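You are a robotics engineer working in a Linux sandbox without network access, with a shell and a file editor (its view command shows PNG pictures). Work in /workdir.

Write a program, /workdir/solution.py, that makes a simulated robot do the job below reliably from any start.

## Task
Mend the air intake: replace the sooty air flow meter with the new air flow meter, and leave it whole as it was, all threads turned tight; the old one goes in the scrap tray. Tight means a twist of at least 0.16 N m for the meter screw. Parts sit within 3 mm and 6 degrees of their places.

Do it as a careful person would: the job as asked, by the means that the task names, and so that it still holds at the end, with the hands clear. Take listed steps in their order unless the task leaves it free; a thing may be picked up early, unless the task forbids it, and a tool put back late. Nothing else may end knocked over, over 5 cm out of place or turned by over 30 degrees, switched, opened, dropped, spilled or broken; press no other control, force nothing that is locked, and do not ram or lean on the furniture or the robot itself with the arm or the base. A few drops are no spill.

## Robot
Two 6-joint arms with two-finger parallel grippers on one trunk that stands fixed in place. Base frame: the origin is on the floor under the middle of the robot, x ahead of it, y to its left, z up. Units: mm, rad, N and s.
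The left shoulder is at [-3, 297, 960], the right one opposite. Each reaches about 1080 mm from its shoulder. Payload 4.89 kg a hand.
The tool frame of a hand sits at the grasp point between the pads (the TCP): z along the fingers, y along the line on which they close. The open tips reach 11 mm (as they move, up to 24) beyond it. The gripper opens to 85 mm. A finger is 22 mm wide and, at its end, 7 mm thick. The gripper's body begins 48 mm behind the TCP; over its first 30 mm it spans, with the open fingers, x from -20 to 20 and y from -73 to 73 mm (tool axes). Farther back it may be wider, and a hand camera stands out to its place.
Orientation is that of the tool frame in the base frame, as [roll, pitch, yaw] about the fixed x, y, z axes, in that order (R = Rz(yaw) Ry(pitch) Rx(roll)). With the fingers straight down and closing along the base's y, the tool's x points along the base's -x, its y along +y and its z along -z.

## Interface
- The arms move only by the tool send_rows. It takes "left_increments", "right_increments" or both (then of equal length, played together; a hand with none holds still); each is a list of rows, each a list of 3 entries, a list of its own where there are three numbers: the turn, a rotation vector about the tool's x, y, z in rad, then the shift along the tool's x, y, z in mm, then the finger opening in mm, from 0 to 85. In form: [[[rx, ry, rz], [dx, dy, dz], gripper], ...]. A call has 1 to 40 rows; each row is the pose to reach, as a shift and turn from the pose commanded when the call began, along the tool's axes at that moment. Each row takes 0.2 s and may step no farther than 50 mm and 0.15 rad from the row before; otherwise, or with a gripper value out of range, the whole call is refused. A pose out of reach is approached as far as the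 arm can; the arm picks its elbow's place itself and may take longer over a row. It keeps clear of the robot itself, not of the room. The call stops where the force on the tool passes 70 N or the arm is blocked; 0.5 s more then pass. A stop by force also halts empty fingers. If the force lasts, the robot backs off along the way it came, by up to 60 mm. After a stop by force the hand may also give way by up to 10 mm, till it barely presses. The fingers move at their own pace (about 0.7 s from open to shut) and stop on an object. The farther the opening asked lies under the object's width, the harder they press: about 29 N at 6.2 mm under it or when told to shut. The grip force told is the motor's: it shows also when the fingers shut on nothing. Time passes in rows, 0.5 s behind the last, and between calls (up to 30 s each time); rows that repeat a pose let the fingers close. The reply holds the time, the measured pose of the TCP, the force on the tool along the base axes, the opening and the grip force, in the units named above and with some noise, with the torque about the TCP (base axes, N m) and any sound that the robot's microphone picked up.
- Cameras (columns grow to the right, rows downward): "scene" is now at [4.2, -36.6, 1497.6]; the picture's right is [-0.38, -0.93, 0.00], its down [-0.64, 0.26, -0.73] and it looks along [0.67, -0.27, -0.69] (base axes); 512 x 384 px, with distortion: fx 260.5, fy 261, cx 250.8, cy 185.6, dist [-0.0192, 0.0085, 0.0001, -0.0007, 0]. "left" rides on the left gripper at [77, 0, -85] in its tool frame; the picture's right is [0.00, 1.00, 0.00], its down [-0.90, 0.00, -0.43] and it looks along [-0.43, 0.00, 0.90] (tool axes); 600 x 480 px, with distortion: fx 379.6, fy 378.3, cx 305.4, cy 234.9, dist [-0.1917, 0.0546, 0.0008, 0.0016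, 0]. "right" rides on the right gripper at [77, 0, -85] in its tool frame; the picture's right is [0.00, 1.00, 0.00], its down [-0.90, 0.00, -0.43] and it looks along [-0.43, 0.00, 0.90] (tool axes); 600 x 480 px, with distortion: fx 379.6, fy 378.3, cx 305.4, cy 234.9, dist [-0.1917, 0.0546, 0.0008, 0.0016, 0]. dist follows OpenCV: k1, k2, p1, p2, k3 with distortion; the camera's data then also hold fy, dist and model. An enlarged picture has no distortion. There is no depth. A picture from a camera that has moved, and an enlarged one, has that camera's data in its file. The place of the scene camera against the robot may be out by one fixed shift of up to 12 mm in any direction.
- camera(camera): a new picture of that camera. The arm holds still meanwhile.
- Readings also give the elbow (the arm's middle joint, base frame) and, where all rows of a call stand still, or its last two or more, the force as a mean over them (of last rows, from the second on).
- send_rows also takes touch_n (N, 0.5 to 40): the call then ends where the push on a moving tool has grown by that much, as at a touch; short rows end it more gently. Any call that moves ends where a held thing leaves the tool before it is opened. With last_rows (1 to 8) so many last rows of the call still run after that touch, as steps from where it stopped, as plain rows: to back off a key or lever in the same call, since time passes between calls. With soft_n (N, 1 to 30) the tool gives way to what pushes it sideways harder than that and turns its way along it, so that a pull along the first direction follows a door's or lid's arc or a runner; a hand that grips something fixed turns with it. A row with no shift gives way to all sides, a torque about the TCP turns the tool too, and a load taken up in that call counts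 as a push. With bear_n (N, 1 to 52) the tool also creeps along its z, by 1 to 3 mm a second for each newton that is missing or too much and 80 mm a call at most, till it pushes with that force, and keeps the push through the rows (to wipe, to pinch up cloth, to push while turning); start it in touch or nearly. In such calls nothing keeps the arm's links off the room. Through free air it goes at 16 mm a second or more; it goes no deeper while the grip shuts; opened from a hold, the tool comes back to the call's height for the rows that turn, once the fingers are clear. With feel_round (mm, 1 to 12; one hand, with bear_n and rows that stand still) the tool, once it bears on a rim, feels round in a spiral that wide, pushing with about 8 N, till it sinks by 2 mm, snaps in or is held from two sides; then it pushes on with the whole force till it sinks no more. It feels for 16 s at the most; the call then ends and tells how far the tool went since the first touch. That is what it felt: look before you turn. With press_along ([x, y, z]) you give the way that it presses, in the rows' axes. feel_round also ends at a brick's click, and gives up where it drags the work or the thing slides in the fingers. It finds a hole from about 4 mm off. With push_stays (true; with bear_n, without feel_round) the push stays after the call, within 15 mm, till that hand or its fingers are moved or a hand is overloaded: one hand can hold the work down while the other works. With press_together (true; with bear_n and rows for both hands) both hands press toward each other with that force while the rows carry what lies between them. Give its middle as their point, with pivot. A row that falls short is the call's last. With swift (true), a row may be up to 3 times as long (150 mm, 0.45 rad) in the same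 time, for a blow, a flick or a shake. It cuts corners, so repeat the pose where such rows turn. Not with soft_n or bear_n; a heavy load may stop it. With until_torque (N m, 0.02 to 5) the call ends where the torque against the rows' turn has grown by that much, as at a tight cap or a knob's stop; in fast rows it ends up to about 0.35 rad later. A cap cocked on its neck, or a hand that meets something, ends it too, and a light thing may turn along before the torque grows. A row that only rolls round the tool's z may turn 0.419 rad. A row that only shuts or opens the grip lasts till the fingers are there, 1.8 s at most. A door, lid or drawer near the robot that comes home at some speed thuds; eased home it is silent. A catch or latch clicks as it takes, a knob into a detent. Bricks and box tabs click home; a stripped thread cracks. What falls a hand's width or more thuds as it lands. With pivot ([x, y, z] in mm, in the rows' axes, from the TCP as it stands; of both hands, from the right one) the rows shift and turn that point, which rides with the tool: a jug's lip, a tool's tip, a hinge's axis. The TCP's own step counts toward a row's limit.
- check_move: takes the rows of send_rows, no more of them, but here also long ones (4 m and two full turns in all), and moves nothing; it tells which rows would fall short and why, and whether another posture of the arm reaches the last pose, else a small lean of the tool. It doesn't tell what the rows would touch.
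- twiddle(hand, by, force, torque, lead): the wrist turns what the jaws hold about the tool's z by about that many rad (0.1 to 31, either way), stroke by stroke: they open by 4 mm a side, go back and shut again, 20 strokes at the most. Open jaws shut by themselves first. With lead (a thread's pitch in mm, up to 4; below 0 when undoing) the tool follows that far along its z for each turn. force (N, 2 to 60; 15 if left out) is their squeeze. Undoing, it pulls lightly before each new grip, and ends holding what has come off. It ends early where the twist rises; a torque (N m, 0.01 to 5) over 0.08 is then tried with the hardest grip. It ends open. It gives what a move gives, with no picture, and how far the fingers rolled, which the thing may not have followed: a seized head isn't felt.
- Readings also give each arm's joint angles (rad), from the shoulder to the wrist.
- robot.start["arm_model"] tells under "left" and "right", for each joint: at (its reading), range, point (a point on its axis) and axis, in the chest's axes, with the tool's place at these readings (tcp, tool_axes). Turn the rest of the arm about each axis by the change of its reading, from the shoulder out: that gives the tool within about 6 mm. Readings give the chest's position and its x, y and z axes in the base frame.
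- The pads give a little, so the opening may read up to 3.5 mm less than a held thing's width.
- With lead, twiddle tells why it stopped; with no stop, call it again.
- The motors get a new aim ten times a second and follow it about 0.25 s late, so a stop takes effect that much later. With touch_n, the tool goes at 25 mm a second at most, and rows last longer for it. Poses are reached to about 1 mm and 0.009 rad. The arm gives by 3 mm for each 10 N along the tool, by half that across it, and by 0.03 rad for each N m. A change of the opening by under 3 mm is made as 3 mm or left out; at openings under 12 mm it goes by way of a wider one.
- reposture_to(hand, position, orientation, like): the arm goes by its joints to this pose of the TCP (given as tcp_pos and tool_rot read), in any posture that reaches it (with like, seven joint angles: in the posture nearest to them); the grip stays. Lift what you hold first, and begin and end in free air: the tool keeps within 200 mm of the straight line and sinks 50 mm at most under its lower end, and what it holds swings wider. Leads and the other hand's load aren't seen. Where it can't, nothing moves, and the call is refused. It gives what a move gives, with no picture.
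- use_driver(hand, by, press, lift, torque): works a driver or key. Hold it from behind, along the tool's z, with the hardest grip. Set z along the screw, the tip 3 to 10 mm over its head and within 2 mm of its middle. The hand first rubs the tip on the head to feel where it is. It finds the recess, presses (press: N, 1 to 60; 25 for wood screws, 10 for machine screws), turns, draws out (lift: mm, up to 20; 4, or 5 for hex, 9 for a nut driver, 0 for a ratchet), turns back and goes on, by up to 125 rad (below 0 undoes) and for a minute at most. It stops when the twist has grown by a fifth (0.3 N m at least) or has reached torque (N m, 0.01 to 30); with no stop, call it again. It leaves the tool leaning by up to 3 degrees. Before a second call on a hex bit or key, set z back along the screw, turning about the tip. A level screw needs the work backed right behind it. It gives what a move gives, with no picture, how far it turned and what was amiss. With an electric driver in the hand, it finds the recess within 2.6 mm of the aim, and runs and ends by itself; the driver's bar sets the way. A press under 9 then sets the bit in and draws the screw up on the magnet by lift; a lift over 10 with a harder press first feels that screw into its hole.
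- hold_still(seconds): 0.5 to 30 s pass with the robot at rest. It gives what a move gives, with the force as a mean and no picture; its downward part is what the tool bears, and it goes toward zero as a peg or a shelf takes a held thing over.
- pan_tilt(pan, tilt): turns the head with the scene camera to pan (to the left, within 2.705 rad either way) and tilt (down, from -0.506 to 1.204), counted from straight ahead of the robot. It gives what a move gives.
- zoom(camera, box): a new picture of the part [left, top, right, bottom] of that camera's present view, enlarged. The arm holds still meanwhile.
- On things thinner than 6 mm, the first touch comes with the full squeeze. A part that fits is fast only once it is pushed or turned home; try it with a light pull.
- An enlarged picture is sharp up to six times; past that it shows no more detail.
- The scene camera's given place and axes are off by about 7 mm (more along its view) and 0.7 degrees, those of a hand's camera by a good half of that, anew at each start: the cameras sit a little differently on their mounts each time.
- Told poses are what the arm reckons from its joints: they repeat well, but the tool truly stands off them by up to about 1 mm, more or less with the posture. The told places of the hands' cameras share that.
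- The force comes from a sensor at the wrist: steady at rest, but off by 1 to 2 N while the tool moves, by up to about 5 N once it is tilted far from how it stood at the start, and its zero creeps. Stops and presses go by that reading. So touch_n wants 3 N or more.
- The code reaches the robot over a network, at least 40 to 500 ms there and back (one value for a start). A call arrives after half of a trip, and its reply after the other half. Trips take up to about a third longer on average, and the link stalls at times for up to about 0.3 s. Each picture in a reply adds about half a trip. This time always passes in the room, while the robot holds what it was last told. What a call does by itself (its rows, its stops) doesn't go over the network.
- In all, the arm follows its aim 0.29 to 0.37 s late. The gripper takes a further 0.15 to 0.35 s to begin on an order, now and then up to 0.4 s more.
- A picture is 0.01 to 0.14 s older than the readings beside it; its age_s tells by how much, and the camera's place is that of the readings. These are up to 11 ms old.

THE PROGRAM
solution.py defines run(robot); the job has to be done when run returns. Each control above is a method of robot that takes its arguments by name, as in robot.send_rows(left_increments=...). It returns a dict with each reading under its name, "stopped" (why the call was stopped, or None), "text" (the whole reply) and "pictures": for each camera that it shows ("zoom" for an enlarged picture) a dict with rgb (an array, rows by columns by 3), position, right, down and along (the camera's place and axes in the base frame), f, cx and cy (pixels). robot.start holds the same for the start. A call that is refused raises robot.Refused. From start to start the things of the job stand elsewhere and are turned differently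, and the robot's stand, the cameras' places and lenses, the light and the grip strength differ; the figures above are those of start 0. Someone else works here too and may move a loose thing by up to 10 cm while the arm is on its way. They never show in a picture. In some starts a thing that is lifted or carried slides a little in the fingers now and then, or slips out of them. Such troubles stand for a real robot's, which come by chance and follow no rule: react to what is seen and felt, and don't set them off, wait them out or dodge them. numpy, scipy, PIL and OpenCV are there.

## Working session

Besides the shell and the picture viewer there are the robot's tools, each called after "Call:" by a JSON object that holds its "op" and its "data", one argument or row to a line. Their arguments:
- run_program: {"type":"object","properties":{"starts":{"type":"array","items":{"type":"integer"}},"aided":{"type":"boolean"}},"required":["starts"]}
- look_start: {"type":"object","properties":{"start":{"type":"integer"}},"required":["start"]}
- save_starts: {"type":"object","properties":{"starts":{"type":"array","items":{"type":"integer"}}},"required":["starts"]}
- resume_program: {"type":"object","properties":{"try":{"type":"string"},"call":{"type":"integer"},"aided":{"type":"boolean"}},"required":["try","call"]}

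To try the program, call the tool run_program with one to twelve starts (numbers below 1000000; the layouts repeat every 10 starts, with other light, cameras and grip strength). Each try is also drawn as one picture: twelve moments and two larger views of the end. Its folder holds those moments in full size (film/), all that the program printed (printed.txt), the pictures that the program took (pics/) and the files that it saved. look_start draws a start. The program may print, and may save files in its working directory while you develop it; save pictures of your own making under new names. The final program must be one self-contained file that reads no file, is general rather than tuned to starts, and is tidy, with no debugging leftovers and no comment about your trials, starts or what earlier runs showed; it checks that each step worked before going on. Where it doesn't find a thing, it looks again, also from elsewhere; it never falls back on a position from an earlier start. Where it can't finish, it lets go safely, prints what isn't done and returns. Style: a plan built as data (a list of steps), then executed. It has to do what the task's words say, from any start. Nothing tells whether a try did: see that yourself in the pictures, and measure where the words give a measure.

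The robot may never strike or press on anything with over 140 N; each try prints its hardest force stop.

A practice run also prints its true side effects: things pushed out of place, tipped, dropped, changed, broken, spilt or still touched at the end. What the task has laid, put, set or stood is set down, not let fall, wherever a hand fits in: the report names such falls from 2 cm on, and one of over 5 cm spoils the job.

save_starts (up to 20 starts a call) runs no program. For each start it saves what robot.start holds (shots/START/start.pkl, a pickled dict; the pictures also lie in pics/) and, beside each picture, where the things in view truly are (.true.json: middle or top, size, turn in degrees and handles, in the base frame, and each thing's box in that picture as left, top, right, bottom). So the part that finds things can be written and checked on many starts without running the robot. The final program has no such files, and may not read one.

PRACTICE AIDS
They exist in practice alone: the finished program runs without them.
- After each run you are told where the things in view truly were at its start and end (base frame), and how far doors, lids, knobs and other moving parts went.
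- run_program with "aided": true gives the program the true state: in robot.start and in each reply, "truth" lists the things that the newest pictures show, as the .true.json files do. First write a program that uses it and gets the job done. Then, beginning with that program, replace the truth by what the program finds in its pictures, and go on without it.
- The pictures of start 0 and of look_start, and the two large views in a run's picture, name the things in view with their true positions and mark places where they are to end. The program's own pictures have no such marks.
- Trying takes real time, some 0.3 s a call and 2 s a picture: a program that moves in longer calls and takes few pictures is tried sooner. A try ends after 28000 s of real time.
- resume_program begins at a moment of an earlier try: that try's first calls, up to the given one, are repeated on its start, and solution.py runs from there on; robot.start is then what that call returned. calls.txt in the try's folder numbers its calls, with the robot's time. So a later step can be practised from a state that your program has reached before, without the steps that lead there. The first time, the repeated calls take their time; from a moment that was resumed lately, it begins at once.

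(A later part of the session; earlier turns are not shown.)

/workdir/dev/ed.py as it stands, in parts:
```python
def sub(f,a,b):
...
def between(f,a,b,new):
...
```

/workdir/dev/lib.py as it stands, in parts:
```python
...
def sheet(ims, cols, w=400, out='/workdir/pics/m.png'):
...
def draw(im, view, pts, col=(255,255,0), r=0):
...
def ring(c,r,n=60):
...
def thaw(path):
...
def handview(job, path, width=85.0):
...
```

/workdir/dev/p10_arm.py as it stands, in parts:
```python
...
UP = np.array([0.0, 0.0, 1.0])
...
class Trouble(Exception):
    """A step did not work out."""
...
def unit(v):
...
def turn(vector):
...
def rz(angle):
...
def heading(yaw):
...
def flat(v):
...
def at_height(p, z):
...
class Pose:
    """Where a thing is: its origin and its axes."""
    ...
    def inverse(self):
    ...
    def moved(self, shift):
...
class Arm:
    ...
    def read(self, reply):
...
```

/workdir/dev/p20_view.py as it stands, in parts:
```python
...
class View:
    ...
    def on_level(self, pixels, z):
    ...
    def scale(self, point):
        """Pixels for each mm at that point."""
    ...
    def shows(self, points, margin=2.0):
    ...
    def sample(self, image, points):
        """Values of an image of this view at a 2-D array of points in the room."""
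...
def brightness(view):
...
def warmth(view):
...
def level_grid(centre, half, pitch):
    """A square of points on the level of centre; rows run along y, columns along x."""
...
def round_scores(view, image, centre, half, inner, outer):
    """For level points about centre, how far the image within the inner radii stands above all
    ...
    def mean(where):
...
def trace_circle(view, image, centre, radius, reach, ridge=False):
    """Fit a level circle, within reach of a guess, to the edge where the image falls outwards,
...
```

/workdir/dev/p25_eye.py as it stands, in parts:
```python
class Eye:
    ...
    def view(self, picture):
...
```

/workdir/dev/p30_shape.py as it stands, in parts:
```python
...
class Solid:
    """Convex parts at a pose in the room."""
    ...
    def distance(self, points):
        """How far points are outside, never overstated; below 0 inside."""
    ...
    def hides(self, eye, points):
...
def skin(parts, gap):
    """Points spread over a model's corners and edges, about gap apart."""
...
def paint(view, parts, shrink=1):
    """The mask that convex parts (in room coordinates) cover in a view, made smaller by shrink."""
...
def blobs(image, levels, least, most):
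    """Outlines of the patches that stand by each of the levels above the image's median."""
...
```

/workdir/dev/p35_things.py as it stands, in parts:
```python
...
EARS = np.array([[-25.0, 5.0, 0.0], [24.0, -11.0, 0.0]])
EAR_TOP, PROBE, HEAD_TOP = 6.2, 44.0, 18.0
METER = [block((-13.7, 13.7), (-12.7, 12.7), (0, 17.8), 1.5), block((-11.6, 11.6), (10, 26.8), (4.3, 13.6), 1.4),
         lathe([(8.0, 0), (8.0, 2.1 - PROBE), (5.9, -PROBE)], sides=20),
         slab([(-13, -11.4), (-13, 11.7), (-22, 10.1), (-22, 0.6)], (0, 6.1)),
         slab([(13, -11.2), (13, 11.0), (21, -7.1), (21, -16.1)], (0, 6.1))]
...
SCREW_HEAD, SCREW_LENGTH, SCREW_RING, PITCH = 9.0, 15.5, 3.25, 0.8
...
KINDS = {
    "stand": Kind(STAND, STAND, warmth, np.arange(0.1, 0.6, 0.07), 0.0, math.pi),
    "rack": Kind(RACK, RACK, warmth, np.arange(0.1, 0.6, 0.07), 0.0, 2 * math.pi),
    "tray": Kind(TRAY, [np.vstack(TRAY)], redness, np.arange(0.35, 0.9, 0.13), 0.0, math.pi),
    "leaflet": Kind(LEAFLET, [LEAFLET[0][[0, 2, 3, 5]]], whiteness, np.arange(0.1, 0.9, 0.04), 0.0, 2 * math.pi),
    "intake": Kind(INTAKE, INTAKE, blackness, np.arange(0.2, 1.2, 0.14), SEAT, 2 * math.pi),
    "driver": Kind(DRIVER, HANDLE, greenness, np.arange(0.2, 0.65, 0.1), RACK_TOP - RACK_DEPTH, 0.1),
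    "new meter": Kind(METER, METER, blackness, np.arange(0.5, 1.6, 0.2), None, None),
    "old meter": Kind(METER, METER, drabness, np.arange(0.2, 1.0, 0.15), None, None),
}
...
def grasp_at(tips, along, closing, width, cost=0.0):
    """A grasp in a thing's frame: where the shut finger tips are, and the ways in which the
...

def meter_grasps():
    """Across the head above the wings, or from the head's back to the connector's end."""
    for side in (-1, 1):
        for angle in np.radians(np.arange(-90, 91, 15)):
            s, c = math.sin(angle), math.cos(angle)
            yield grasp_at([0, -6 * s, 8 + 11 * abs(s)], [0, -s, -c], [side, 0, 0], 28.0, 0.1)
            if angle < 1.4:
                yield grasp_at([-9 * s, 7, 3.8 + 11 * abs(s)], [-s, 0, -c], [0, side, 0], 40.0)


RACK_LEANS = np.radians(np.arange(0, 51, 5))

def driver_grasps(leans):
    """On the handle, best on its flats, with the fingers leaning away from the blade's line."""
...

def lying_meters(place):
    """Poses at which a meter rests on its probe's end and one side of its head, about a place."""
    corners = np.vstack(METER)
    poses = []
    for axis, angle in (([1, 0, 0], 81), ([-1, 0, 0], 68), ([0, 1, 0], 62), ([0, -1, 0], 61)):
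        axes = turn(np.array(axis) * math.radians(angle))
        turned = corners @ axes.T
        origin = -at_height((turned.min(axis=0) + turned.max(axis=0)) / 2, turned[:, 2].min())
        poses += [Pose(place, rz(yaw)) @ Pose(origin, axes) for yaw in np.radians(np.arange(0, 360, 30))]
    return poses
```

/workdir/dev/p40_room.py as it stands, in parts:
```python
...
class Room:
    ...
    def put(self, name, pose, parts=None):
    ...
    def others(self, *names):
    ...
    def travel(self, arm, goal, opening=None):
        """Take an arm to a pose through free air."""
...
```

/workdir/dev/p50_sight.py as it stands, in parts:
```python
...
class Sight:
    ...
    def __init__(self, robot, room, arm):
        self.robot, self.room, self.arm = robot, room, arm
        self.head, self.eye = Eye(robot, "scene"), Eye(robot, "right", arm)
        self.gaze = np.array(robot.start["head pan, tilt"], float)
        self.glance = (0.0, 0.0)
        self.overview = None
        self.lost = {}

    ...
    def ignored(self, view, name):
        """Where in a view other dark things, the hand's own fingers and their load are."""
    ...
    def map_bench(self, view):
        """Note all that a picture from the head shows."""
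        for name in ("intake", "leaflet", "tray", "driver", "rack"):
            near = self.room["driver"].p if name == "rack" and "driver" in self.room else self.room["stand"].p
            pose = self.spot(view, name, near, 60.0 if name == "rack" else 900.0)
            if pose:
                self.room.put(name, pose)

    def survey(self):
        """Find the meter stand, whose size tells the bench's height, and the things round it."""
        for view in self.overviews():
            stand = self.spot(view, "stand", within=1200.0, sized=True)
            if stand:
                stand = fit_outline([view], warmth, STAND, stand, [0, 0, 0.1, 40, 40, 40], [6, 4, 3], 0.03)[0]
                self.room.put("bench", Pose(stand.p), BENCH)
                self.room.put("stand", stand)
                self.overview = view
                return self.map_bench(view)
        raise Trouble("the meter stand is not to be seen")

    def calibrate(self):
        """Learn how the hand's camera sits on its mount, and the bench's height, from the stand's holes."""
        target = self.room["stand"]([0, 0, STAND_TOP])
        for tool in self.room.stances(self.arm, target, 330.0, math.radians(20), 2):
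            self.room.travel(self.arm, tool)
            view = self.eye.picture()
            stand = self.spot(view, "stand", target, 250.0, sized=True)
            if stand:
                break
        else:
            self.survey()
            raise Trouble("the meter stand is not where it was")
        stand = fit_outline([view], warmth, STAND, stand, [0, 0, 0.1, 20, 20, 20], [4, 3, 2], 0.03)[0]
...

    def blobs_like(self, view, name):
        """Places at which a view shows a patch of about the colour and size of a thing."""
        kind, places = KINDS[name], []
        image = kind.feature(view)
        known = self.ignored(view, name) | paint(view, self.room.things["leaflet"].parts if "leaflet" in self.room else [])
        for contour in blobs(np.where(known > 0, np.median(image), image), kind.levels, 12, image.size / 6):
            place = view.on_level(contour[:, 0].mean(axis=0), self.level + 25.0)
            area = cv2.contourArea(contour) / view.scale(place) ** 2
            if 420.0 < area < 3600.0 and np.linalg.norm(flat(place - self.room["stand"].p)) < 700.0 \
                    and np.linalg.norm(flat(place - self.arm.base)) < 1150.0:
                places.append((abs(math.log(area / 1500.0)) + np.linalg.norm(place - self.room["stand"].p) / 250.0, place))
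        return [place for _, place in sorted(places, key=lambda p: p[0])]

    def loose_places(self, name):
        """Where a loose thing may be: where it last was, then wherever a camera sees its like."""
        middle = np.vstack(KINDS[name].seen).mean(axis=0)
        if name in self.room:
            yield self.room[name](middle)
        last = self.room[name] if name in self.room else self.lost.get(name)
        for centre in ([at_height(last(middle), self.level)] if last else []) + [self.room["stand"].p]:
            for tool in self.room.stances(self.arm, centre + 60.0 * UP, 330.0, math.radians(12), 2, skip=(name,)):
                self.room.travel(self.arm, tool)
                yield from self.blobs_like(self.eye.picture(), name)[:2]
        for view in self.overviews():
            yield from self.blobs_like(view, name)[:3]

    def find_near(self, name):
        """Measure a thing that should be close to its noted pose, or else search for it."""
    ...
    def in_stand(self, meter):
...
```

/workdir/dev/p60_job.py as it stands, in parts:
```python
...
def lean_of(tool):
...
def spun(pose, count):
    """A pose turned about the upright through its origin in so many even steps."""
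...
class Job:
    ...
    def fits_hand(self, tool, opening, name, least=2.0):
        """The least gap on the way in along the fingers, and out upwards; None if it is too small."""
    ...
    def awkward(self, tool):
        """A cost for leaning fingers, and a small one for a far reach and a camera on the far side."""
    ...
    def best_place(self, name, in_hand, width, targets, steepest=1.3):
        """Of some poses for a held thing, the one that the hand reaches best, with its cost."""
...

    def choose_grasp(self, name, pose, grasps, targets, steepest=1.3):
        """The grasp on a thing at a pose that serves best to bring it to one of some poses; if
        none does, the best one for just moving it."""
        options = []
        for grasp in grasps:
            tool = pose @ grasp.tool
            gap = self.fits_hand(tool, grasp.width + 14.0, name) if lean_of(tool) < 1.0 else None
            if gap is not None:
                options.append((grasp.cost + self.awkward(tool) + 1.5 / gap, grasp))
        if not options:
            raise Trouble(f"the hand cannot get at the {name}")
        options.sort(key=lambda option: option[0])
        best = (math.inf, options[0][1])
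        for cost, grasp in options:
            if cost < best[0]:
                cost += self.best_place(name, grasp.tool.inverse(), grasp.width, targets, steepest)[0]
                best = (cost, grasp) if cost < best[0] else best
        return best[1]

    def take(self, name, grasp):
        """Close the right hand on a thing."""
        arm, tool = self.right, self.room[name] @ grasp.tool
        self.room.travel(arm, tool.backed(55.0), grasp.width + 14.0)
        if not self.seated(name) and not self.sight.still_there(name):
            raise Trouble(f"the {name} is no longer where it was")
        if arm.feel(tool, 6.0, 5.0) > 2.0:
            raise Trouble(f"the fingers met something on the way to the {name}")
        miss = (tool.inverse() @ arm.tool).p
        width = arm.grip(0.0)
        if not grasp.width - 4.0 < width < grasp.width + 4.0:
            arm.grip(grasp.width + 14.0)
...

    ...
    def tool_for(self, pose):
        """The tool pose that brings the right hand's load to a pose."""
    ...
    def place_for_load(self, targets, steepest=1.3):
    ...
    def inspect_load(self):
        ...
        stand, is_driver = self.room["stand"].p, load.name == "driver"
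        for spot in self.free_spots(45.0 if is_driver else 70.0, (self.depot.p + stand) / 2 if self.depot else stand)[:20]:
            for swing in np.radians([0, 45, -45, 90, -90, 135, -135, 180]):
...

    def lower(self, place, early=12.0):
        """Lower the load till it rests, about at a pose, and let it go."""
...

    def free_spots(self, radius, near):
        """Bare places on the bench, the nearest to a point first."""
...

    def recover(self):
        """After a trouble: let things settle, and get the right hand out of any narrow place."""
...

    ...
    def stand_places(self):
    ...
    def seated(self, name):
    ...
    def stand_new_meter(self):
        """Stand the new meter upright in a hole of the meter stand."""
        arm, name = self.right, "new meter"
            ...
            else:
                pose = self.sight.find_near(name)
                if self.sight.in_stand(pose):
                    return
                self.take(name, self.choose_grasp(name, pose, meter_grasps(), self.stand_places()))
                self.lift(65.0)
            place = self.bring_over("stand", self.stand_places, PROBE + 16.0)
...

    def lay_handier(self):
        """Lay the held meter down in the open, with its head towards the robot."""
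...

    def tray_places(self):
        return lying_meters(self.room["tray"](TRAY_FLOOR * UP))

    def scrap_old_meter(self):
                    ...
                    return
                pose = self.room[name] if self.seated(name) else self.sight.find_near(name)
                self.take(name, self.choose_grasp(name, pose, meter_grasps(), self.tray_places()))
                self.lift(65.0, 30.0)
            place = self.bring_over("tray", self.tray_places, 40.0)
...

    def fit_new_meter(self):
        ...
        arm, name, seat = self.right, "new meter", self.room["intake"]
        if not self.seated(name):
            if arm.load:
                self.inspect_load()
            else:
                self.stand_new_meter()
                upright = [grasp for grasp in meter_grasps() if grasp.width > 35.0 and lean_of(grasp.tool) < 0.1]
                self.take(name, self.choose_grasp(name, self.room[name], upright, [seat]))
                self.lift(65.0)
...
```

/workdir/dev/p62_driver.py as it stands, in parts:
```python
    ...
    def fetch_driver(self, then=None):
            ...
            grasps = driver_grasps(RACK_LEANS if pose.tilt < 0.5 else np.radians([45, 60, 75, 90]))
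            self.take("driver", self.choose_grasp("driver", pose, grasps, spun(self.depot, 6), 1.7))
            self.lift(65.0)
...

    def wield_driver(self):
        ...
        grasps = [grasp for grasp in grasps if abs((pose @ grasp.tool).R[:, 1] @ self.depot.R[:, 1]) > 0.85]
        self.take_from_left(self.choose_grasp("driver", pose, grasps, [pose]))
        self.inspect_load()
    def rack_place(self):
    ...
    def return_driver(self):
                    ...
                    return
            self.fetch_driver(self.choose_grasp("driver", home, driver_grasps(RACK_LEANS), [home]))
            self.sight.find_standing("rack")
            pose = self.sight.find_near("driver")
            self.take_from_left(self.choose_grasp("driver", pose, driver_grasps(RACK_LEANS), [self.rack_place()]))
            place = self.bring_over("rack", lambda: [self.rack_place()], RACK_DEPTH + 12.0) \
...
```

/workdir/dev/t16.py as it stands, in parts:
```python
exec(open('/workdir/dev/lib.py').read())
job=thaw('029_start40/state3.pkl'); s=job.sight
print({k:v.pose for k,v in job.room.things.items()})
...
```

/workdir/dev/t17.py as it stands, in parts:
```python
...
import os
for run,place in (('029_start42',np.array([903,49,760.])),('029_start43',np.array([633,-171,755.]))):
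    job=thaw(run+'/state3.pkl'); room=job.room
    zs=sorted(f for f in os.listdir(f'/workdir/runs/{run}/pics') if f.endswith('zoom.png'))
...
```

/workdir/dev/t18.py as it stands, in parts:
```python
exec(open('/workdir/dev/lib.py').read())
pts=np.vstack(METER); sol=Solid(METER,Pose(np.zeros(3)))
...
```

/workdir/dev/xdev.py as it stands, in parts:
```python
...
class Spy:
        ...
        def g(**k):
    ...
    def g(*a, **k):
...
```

```bash
cd /workdir/dev; cp p*.py old/; cat > e12.py <<'EOF'
from ed import *
between('p35_things.py','def meter_grasps():','RACK_LEANS =','''def head_grasps():
    """Across a meter's head above the wings, or from the head's back to the connector's end."""
    for side in (-1, 1):
        for angle in np.radians(np.arange(-90, 91, 15)):
            s, c = math.sin(angle), math.cos(angle)
            yield grasp_at([0, -6 * s, 8 + 11 * abs(s)], [0, -s, -c], [side, 0, 0], 28.0, 0.1)
            if angle < 1.4:
                yield grasp_at([-9 * s, 7, 3.8 + 11 * abs(s)], [-s, 0, -c], [0, side, 0], 40.0)


def probe_grasps():
    """Across a meter's probe, or from its end to the head's top: good only for moving the meter."""
    for side, angle in itertools.product((-1, 1), np.radians(np.arange(7, 360, 15))):
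        inward = heading(angle)
        yield grasp_at(4.5 * inward + (HEAD_TOP - PROBE) / 2 * UP, inward, side * UP, HEAD_TOP + PROBE, 0.4)
        for pitch, depth in ((-0.35, 32.0), (0.0, 31.0), (0.0, 22.0), (0.4, 28.0), (0.8, 28.0)):
            along = math.cos(pitch) * inward + math.sin(pitch) * UP
            yield grasp_at(4.5 * along - depth * UP, along, side * np.cross(inward, UP), 16.0, 0.3)


HEAD_GRASPS = list(head_grasps())
METER_GRASPS = HEAD_GRASPS + list(probe_grasps())
''')
s=open('p35_things.py').read()
s=s[:s.index('def lying_meters(place):')]+'''# What points up in a meter that lies at rest; the first, with the connector up, is the handiest.
RESTS = [(0.13, 0.98, 0.15), (0.0, -0.93, 0.37), (0.57, -0.72, 0.39), (-0.82, -0.49, 0.3)]


def lying_meters(place, rests=RESTS):
    """Poses at which a meter rests on its probe's end and one side of its head, about a place."""
    corners = np.vstack(METER)
    poses = []
    for up in map(unit, rests):
        axes = turn(math.acos(up[2]) * unit(np.cross(up, UP)))
        turned = corners @ axes.T
        origin = -at_height((turned.min(axis=0) + turned.max(axis=0)) / 2, turned[:, 2].min())
        poses += [Pose(place, rz(yaw)) @ Pose(origin, axes) for yaw in np.radians(np.arange(0, 360, 30))]
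    return poses
'''
open('p35_things.py','w').write(s)
between('p60_job.py','    def choose_grasp(','    def take(self','''    def choose_grasp(self, name, pose, *wishes, steepest=1.3):
        """The grasp on a thing at a pose that serves best to bring it to another. A wish is some
        grasps and some such poses; the first wish that can be met counts."""
        for grasps, targets in wishes:
            best = (math.inf, None)
            for cost, grasp in sorted(((grasp.cost + self.awkward(pose @ grasp.tool), grasp) for grasp in grasps
                                       if lean_of(pose @ grasp.tool) < 1.0), key=lambda option: option[0]):
                gap = self.fits_hand(pose @ grasp.tool, grasp.width + 14.0, name) if cost < best[0] else None
                if gap is not None and cost + 1.5 / gap < best[0]:
                    cost += 1.5 / gap + self.best_place(name, grasp.tool.inverse(), grasp.width, targets, steepest)[0]
                    best = (cost, grasp) if cost < best[0] else best
            if best[1]:
                return best[1]
        raise Trouble(f"the hand cannot get at the {name}")

''')
EOF
python3 e12.py; cat ed.py; cat > t19.py <<'EOF'
exec(open('/workdir/dev/lib.py').read())
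import sys
rng=np.random.default_rng(int(sys.argv[1])); cnt=collections.Counter(); bad=[]
pts=skin(METER,5.0); t0=time.time()
for k in range(int(sys.argv[2])):
    run=['029_start40','029_start41','029_start42','029_start43'][k%4]
    job=thaw(run+'/state3.pkl'); room=job.room
    room.put('stand',Pose(room['stand'].p+[*rng.uniform(-20,20,2),0], rz(room['stand'].yaw+rng.uniform(-.3,.3))))
    ri=rng.choice(4,p=[.7,.1,.1,.1])
    while True:
        spot=room['stand'].p+[*rng.uniform(-130,130,2),0]
        pose=Pose(spot,rz(rng.uniform(0,6.3)))@lying_meters(np.zeros(3),[RESTS[ri]])[0]
        d={n:s.distance(pose(pts)).min() for n,s in room.things.items() if n!='bench'}
        if min(d.values())>0 and d['stand']<20: break
    job.room.put('new meter',pose)
    free=job.free_spots(85.0, room['stand'].p + 200.0 * unit(flat(job.right.base - room['stand'].p)))
    res='none'
    for label,w in (('direct',(HEAD_GRASPS,job.stand_places())),('handy',(METER_GRASPS,lying_meters(free[0],RESTS[:1]))),('any',(METER_GRASPS,lying_meters(free[0])))):
        try: g=job.choose_grasp('new meter',pose,w); res=label+str(int(g.width)); break
        except Trouble: pass
    cnt[(int(ri),res)]+=1
    if res=='none': print(run,ri,room['stand'].inverse()@pose,{n:round(float(x)) for n,x in d.items() if x<50})
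print(sorted(cnt.items()), time.time()-t0)
EOF
python3 t19.py 0 120
```

```text
def sub(f,a,b):
    s=open('/workdir/dev/'+f).read(); assert s.count(a)==1,(f,s.count(a),a); open('/workdir/dev/'+f,'w').write(s.replace(a,b))
def between(f,a,b,new):
    s=open('/workdir/dev/'+f).read(); i=s.index(a); j=s.index(b,i) if b else len(s); open('/workdir/dev/'+f,'w').write(s[:i]+new+s[j:])
029_start40 3 P([ 21.383 119.483  20.408] y-13.8 t72.6) {'stand': 14}
029_start42 0 P([  14.586 -106.106   14.126] y-92.9 t81.4) {'stand': 4}
029_start43 3 P([ 69.864 -66.748  20.408] y-163.1 t72.6) {'stand': 0}
029_start41 2 P([-27.226 108.301  23.834] y16.2 t67.0) {'stand': 1, 'intake': 11}
029_start42 0 P([  22.737 -106.057   14.126] y-133.1 t81.4) {'stand': 9}
029_start42 0 P([  36.101 -101.283   14.126] y56.1 t81.4) {'stand': 1}
029_start41 3 P([ -59.057 -115.927   20.408] y148.5 t72.6) {'stand': 19}
029_start43 3 P([85.434  2.737 20.408] y-99.5 t72.6) {'stand': 6}
029_start41 2 P([25.315 90.467 23.834] y52.4 t67.0) {'stand': 2}
[((0, 'direct28'), 35), ((0, 'handy16'), 35), ((0, 'handy28'), 10), ((0, 'handy62'), 4), ((0, 'none'), 3), ((1, 'any28'), 1), ((1, 'direct28'), 9), ((2, 'any16'), 3), ((2, 'any28'), 1), ((2, 'direct28'), 7), ((2, 'none'), 2), ((3, 'any16'), 6), ((3, 'none'), 4)] 79.13076567649841
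```

```bash
cd /workdir/dev; cat > e13.py <<'EOF'
from ed import *
sub('p35_things.py','''HEAD_GRASPS = list(head_grasps())
METER_GRASPS = HEAD_GRASPS + list(probe_grasps())
''','''def ear_grasps():
    """On the faces of an ear, with the fingers beside the head: good only for moving the meter."""
    body = Solid(METER[:3], Pose(np.zeros(3)))
    for ear, side, angle in itertools.product(EARS, (-1, 1), np.radians(np.arange(7, 360, 15))):
        along, across = heading(angle), heading(angle + math.pi / 2)
        for aside in (0.0, 4.0, -4.0, 7.0, -7.0):
            tips = ear + EAR_TOP / 2 * UP + 4.0 * along + aside * across
            fingers = [tips + x * across - back * along + z * UP for x in (-11, 0, 11) for back in (0, 15, 30, 45) for z in (-5, 5)]
            if body.distance(np.array(fingers)).min() > 2.0:
                yield grasp_at(tips, along, side * UP, EAR_TOP, 0.7)
                break


HEAD_GRASPS = list(head_grasps())
METER_GRASPS = HEAD_GRASPS + list(probe_grasps()) + list(ear_grasps())
''')
EOF
python3 e13.py; python3 t19.py 0 120; python3 t19.py 1 200
```

```text
029_start42 0 P([  14.586 -106.106   14.126] y-92.9 t81.4) {'stand': 4}
029_start42 0 P([  22.737 -106.057   14.126] y-133.1 t81.4) {'stand': 9}
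029_start42 0 P([  36.101 -101.283   14.126] y56.1 t81.4) {'stand': 1}
[((0, 'direct28'), 35), ((0, 'handy16'), 35), ((0, 'handy28'), 10), ((0, 'handy6'), 2), ((0, 'handy62'), 2), ((0, 'none'), 3), ((1, 'any28'), 1), ((1, 'direct28'), 9), ((2, 'any16'), 3), ((2, 'any28'), 1), ((2, 'any6'), 2), ((2, 'direct28'), 7), ((3, 'any16'), 5), ((3, 'any6'), 5)] 80.85988354682922
029_start41 0 P([-79.331   7.159  14.126] y18.2 t81.4) {'stand': 6, 'intake': 14}
029_start43 0 P([-77.605  41.221  14.126] y-39.2 t81.4) {'stand': 3, 'intake': 7}
029_start42 0 P([ 36.22  -93.214  14.126] y178.8 t81.4) {'stand': 5}
029_start42 0 P([ -72.233 -102.66    14.126] y60.4 t81.4) {'stand': 10, 'leaflet': 20}
029_start43 0 P([-70.559  86.711  14.126] y44.7 t81.4) {'stand': 11, 'intake': 1}
029_start43 3 P([ 76.379 -42.705  20.408] y12.9 t72.6) {'stand': 8}
029_start41 0 P([ 6.412 99.252 14.126] y24.7 t81.4) {'stand': 7, 'intake': 9}
029_start40 0 P([-66.364 -92.618  14.126] y-17.1 t81.4) {'stand': 4, 'intake': 5}
029_start42 3 P([-58.922 -93.679  20.408] y0.5 t72.6) {'stand': 7, 'leaflet': 36}
029_start42 0 P([  18.413 -101.609   14.126] y88.6 t81.4) {'stand': 0, 'leaflet': 47}
029_start42 0 P([ -45.594 -101.657   14.126] y-175.3 t81.4) {'stand': 12, 'leaflet': 21}
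029_start42 0 P([ -14.637 -103.655   14.126] y-76.1 t81.4) {'stand': 4, 'leaflet': 26}
029_start40 0 P([-85.388 -65.036  14.126] y-34.9 t81.4) {'stand': 13, 'intake': 5}
029_start42 0 P([  32.531 -108.232   14.126] y-137.8 t81.4) {'stand': 13}
[((0, 'direct28'), 55), ((0, 'handy16'), 40), ((0, 'handy28'), 19), ((0, 'handy6'), 5), ((0, 'handy62'), 5), ((0, 'none'), 12), ((1, 'any16'), 6), ((1, 'any6'), 1), ((1, 'direct28'), 16), ((2, 'any16'), 8), ((2, 'any6'), 6), ((2, 'direct28'), 6), ((3, 'any16'), 5), ((3, 'any6'), 14), ((3, 'none'), 2)] 130.27325248718262
```

```bash
cd /workdir/dev; cat > e14.py <<'EOF'
from ed import *
sub('p50_sight.py','''        self.overview = None
''','''        self.overview = self.bare = None
''')
sub('p50_sight.py','''            if pose:
                self.room.put(name, pose)

    def survey(self):''','''            if pose:
                self.room.put(name, pose)
        places = level_grid(self.room["stand"].p, 700.0, 10.0)
        tint, free = view.sample(warmth(view), places), view.shows(places)
        for solid in self.room.others("bench"):
            free &= ~solid.hides(view.p, places)
        close = free & (np.linalg.norm(places - self.room["stand"].p, axis=-1) < 220.0)
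        labels = ndimage.label(ndimage.binary_opening(free & (np.abs(tint - np.median(tint[close])) < 0.09)))[0]
        bare = labels == 1 + np.bincount(labels[close])[1:].argmax()
        self.bare = np.c_[places[bare], 10.0 * ndimage.distance_transform_edt(bare)[bare] - 5.0]

    def over_bench(self, place):
        edges = ConvexHull(self.bare[:, :2]).equations
        return (edges @ [place[0], place[1], 1.0]).max() < 30.0

    def free_spots(self, radius, near):
        """Bare places on the bench, some way apart, the nearest to a point first."""
        places = self.bare[self.bare[:, 3] > radius, :3]
        for solid in self.room.others("bench", "left arm"):
            places = places[solid.distance(places + 10.0 * UP) > radius]
        spots = []
        while len(places) and len(spots) < 40:
            spots.append(places[np.linalg.norm(flat(near)[:2] - places[:, :2], axis=1).argmin()])
            places = places[np.linalg.norm(places - spots[-1], axis=1) > 25.0]
        return spots

    def survey(self):''')
between('p50_sight.py','    def blobs_like(','    def loose_places','''    def blobs_like(self, view, name):
        """Places at which a view shows a patch of about the colour and size of a thing, the likeliest first."""
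        kind, found = KINDS[name], []
        image = kind.feature(view)
        known = self.ignored(view, name) | paint(view, self.room.things["leaflet"].parts if "leaflet" in self.room else [])
        for contour in blobs(np.where(known > 0, np.percentile(image, 20), image), kind.levels, 12, image.size / 6):
            place = view.on_level(contour[:, 0].mean(axis=0), self.level + 25.0)
            area = cv2.contourArea(contour) / view.scale(place) ** 2
            if 420.0 < area < 3600.0 and np.linalg.norm(flat(place - self.arm.base)) < 1150.0 and self.over_bench(place):
                patch = cv2.drawContours(np.zeros(image.shape, np.uint8), [contour], 0, 1, -1)
                band = cv2.dilate(patch, np.ones((7, 7), np.uint8)) > patch
                contrast = np.median(image[patch > 0]) - np.median(image[band])
                found.append((min(contrast, 0.7) - 0.4 * abs(math.log(area / 1500.0)), place))
        places = []
        for worth, place in sorted(found, key=lambda f: -f[0]):
            if worth > -0.2 and all(np.linalg.norm(place - other) > 30.0 for other in places):
                places.append(place)
        return places

''')
sub('p35_things.py','''blackness, np.arange(0.5, 1.6, 0.2), None''','''blackness, np.arange(-0.3, 1.6, 0.15), None''')
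sub('p35_things.py','''drabness, np.arange(0.2, 1.0, 0.15), None''','''drabness, np.arange(-0.1, 1.0, 0.15), None''')
between('p60_job.py','    def free_spots(','    def recover','')
s=open('p60_job.py').read().replace('self.free_spots(','self.sight.free_spots('); open('p60_job.py','w').write(s)
s=open('p62_driver.py').read().replace('self.free_spots(','self.sight.free_spots('); open('p62_driver.py','w').write(s)
sub('p60_job.py','''                self.take(name, self.choose_grasp(name, pose, meter_grasps(), self.stand_places()))
''','''                self.take_meter(name, HEAD_GRASPS, self.stand_places())
''')
between('p60_job.py','    def lay_handier(','    def tray_places','''    def handy_places(self):
        """Sets of poses for a meter in the open, those first from which it is best stood upright."""
        base, stand = self.right.base, self.room["stand"].p
        spots = self.sight.free_spots(80.0, stand + 200.0 * unit(flat(base - stand)))[:12:4]
        for rests, facing_base in ((RESTS[:1], 0.3), (RESTS[:3], 0.3), (RESTS, -1.0)):
            yield [pose for spot in spots for pose in lying_meters(spot, rests)
                   if pose.R[:, 2] @ unit(flat(base - spot)) > facing_base]

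    def take_meter(self, name, grasps, targets):
        """Take a meter so that it can be brought to one of some poses, or else into the open."""
        handy = [(METER_GRASPS, places) for places in self.handy_places()]
        self.take(name, self.choose_grasp(name, self.room[name], (grasps, targets), *handy))

    def lay_handier(self):
        """Lay the held meter down in the open, to take it anew."""
        for places in self.handy_places():
            place = self.place_for_load(places)
            if place:
                self.room.travel(self.right, self.tool_for(place.moved(35.0 * UP)))
                return self.lower(place)
        raise Trouble("there is no room to lay the meter down")

''')
sub('p60_job.py','''                pose = self.sight.find_near(name)
                if self.sight.in_stand(pose):
                    return
''','''                if self.sight.in_stand(self.sight.find_near(name)):
                    return
''')
sub('p60_job.py','''                pose = self.room[name] if self.seated(name) else self.sight.find_near(name)
                self.take(name, self.choose_grasp(name, pose, meter_grasps(), self.tray_places()))
''','''                if not self.seated(name):
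                    self.sight.find_near(name)
                self.take_meter(name, HEAD_GRASPS if self.seated(name) else METER_GRASPS, self.tray_places())
''')
sub('p60_job.py','''upright = [grasp for grasp in meter_grasps() if''','''upright = [grasp for grasp in HEAD_GRASPS if''')
sub('p60_job.py','''self.choose_grasp(name, self.room[name], upright, [seat])''','''self.choose_grasp(name, self.room[name], (upright, [seat]))''')
sub('p62_driver.py','''self.choose_grasp("driver", pose, grasps, spun(self.depot, 6), 1.7)''','''self.choose_grasp("driver", pose, (grasps, spun(self.depot, 6)), steepest=1.7)''')
sub('p62_driver.py','''self.choose_grasp("driver", pose, grasps, [pose])''','''self.choose_grasp("driver", pose, (grasps, [pose]))''')
sub('p62_driver.py','''self.choose_grasp("driver", home, driver_grasps(RACK_LEANS), [home])''','''self.choose_grasp("driver", home, (driver_grasps(RACK_LEANS), [home]))''')
sub('p62_driver.py','''self.choose_grasp("driver", pose, driver_grasps(RACK_LEANS), [self.rack_place()])''','''self.choose_grasp("driver", pose, *((driver_grasps(RACK_LEANS), spun(self.rack_place(), n)) for n in (1, 12)))''')
EOF
python3 e14.py; cat > t20.py <<'EOF'
exec(open('/workdir/dev/lib.py').read())
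import os
ims=[]
for run in ['029_start40','029_start41','029_start42','029_start43']:
    job=thaw(run+'/state3.pkl'); s=job.sight
    keep=dict(job.room.things); s.map_bench(s.overview); job.room.things=keep
    im=s.overview.rgb.copy(); draw(im,s.overview,s.bare[::1,:3],(0,255,255)); 
    t=time.time(); sp=s.free_spots(80,job.room['stand'].p+200*unit(flat(job.right.base-job.room['stand'].p))); print(time.time()-t)
    draw(im,s.overview,sp[:12:4],(255,0,0),3); ims.append(im)
    print(run,'overview',np.round(s.blobs_like(s.overview,'new meter')))
    for f in sorted(f for f in os.listdir(f'/workdir/runs/{run}/pics') if f.endswith('right.png'))[1:4]:
        print(f,np.round(s.blobs_like(handview(job,f'{run}/pics/{f}'),'new meter')).tolist())
sheet(ims,2,640)
EOF
python3 t20.py
```

```text
0.004841804504394531
029_start40 overview [[ 566.  -82.  766.]
 [ 655. -175.  766.]
 [ 871. -441.  766.]
 [ 814.  149.  766.]
 [ 515.   10.  766.]
 [ 561. -115.  766.]]
007_right.png [[640.0, -202.0, 766.0], [602.0, -73.0, 766.0], [637.0, -98.0, 766.0], [845.0, -447.0, 766.0]]
029_right.png [[634.0, -174.0, 766.0], [652.0, -33.0, 766.0], [566.0, -83.0, 766.0], [721.0, 61.0, 766.0], [705.0, -159.0, 766.0]]
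032_right.png [[638.0, -194.0, 766.0], [658.0, -163.0, 766.0], [960.0, -419.0, 766.0], [605.0, -73.0, 766.0], [850.0, -447.0, 766.0]]
0.0057582855224609375
029_start41 overview [[ 751.  -67.  764.]
 [ 997. -282.  764.]
 [ 879. -425.  764.]
 [ 615.  -13.  764.]
 [ 851. -513.  764.]
 [ 516.   26.  764.]]
007_right.png [[728.0, -82.0, 764.0], [1003.0, -286.0, 764.0], [651.0, -5.0, 764.0], [852.0, -469.0, 764.0], [681.0, 17.0, 764.0]]
029_right.png [[717.0, -64.0, 764.0], [685.0, 37.0, 764.0], [711.0, -151.0, 764.0], [608.0, -39.0, 764.0]]
048_right.png [[612.0, -48.0, 764.0], [811.0, -81.0, 764.0], [727.0, -50.0, 764.0]]
0.007094144821166992
029_start42 overview [[ 891.   49.  765.]
 [ 716.   60.  765.]
 [1058. -188.  765.]
 [ 831.  -41.  765.]]
007_right.png [[890.0, 56.0, 765.0], [1037.0, -203.0, 765.0], [761.0, 76.0, 765.0], [888.0, -336.0, 765.0], [793.0, -53.0, 765.0]]
049_right.png [[895.0, 54.0, 765.0], [1038.0, -206.0, 765.0], [881.0, -345.0, 765.0], [769.0, 77.0, 765.0], [1026.0, -341.0, 765.0]]
0.005718231201171875
029_start43 overview [[ 621. -170.  764.]
 [ 601.  -26.  764.]
 [1045. -250.  764.]
 [ 909.  183.  764.]
 [ 834. -437.  764.]
 [ 752.  281.  764.]]
007_right.png [[635.0, -166.0, 764.0], [641.0, -10.0, 764.0], [842.0, -384.0, 764.0], [766.0, -268.0, 764.0], [974.0, -258.0, 764.0], [733.0, -114.0, 764.0]]
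030_right.png [[645.0, -174.0, 764.0], [608.0, -23.0, 764.0], [693.0, 19.0, 764.0]]
```

View /workdir/pics/m.png

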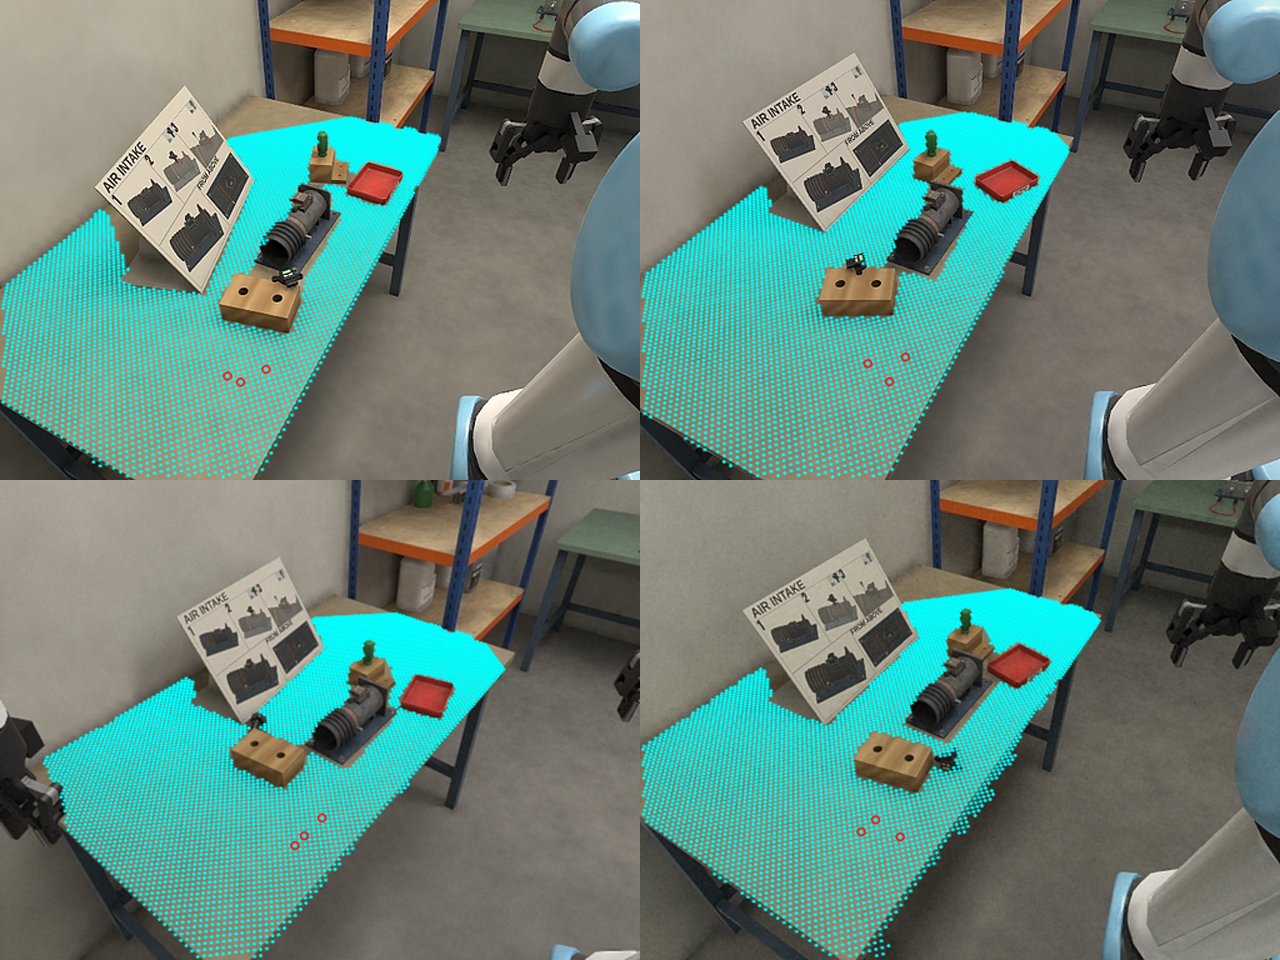

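```bash
cd /workdir/dev; cat > e15.py <<'EOF'
from ed import *
sub('p50_sight.py','''        tint, free = view.sample(warmth(view), places), view.shows(places)
''','''        free = view.shows(places)
''')
sub('p50_sight.py','''        labels = ndimage.label(ndimage.binary_opening(free & (np.abs(tint - np.median(tint[close])) < 0.09)))[0]
''','''        for feature, tolerance in ((warmth, 0.09), (brightness, 0.4)):
            values = view.sample(feature(view), places)
            free &= np.abs(values - np.median(values[close])) < tolerance
        labels = ndimage.label(ndimage.binary_opening(free))[0]
''')
sub('p50_sight.py','worth > -0.2','worth > 0.15')
EOF
python3 e15.py; python3 t20.py; cd ..; python3 dev/mont.py 3 480 runs/029_start42/pics/0{24,27,34,37,44,47}_zoom.png; cp pics/m.png pics/m2.png; cd dev; python3 t20.py >/dev/null; ls ../runs/029_start42/pics | grep png | head -30 | tr '\n' ' '
```

```text
0.004058361053466797
029_start40 overview [[ 566.  -82.  766.]
 [ 655. -175.  766.]]
007_right.png [[640.0, -202.0, 766.0], [602.0, -73.0, 766.0], [637.0, -98.0, 766.0]]
029_right.png [[634.0, -174.0, 766.0]]
032_right.png [[638.0, -194.0, 766.0], [658.0, -163.0, 766.0]]
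0.005818843841552734
029_start41 overview [[751. -67. 764.]]
007_right.png [[728.0, -82.0, 764.0], [1003.0, -286.0, 764.0]]
029_right.png [[717.0, -64.0, 764.0]]
048_right.png [[612.0, -48.0, 764.0]]
0.007071018218994141
029_start42 overview [[891.  49. 765.]]
007_right.png [[890.0, 56.0, 765.0], [1037.0, -203.0, 765.0], [761.0, 76.0, 765.0]]
049_right.png [[895.0, 54.0, 765.0], [1038.0, -206.0, 765.0]]
0.005712032318115234
029_start43 overview [[ 621. -170.  764.]
 [ 601.  -26.  764.]]
007_right.png [[635.0, -166.0, 764.0]]
030_right.png [[645.0, -174.0, 764.0]]
000_left.png 000_right.png 000_scene.png 003_scene.png 004_zoom.png 007_right.png 009_zoom.png 012_zoom.png 014_zoom.png 017_zoom.png 019_zoom.png 022_zoom.png 024_zoom.png 027_zoom.png 029_scene.png 030_zoom.png 032_zoom.png 036_zoom.png 038_scene.png 039_zoom.png 041_scene.png 042_zoom.png 044_zoom.png 047_zoom.png 049_right.png 052_zoom.png 054_zoom.png 057_zoom.png 061_zoom.png 064_zoom.png Traceback (most recent call last):
  File "/workdir/dev/mont.py", line 13, in <module>
    mont(sys.argv[3:],'/workdir/pics/m.png',int(sys.argv[1]),int(sys.argv[2]))
    ~~~~^^^^^^^^^^^^^^^^^^^^^^^^^^^^^^^^^^^^^^^^^^^^^^^^^^^^^^^^^^^^^^^^^^^^^^
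  File "/workdir/dev/mont.py", line 4, in mont
    ims=[Image.open(f).convert('RGB') for f in files]
         ~~~~~~~~~~^^^
    fp = builtins.open(filename, "rb")
FileNotFoundError: [Errno 2] No such file or directory: 'runs/029_start42/pics/034_zoom.png'
```

View /workdir/pics/m2.png

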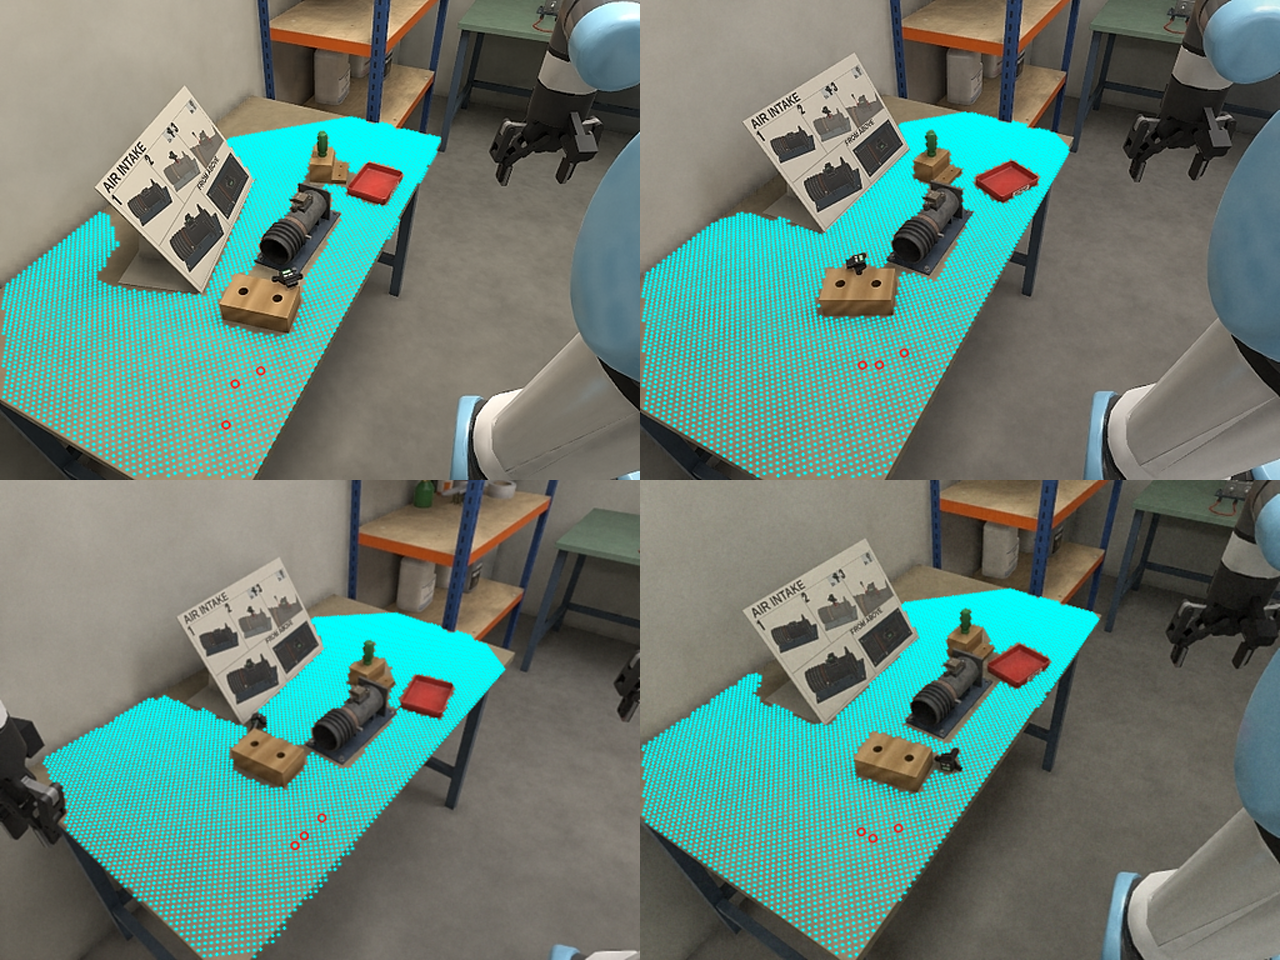

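```bash
cd /workdir/dev; cat > t21.py <<'EOF'
exec(open('/workdir/dev/lib.py').read())
job=thaw('029_start42/state2.pkl'); rough=job.room['intake']; ims=[]
for n in ('024','027','032','036','044','047'):
    v=handview(job,f'029_start42/pics/{n}_zoom.png'); im=v.rgb.copy()
    for ear in EARS:
        image = np.exp(brightness(v) - 5.0); guess=rough(ear+12.5*UP)
        grid, scores = round_scores(v, image, guess, 20, (2.9, 3.65), (4.8, 6.0))
        best = np.unravel_index(scores.argmax(), scores.shape)
        c,r,sh=trace_circle(v, image, grid[best], SCREW_RING, 0.7, ridge=True)
        print(n,scores[best].round(2),c,round(r,2),round(sh,2)); draw(im,v,ring(c,r+3))
    ims.append(im)
sheet(ims,3,500)
EOF
python3 t21.py
```

```text
024 0.58 [ 869.355 -175.925  847.108] 3.19 0.97
024 0.53 [ 892.612 -221.198  847.108] 3.18 1.0
027 0.26 [ 869.641 -177.515  847.108] 2.84 0.71
027 0.62 [ 893.005 -222.34   847.108] 3.19 1.0
032 0.49 [ 869.197 -176.366  847.108] 3.18 1.0
032 0.55 [ 892.475 -221.652  847.108] 3.18 1.0
036 0.27 [ 869.643 -177.809  847.108] 2.78 0.71
036 0.66 [ 893.044 -222.546  847.108] 3.19 1.0
044 0.29 [ 869.623 -177.252  847.108] 3.09 0.81
044 0.62 [ 893.022 -222.459  847.108] 3.19 1.0
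047 0.46 [ 869.329 -176.399  847.108] 3.18 0.96
047 0.59 [ 892.606 -221.652  847.108] 3.18 1.0
```

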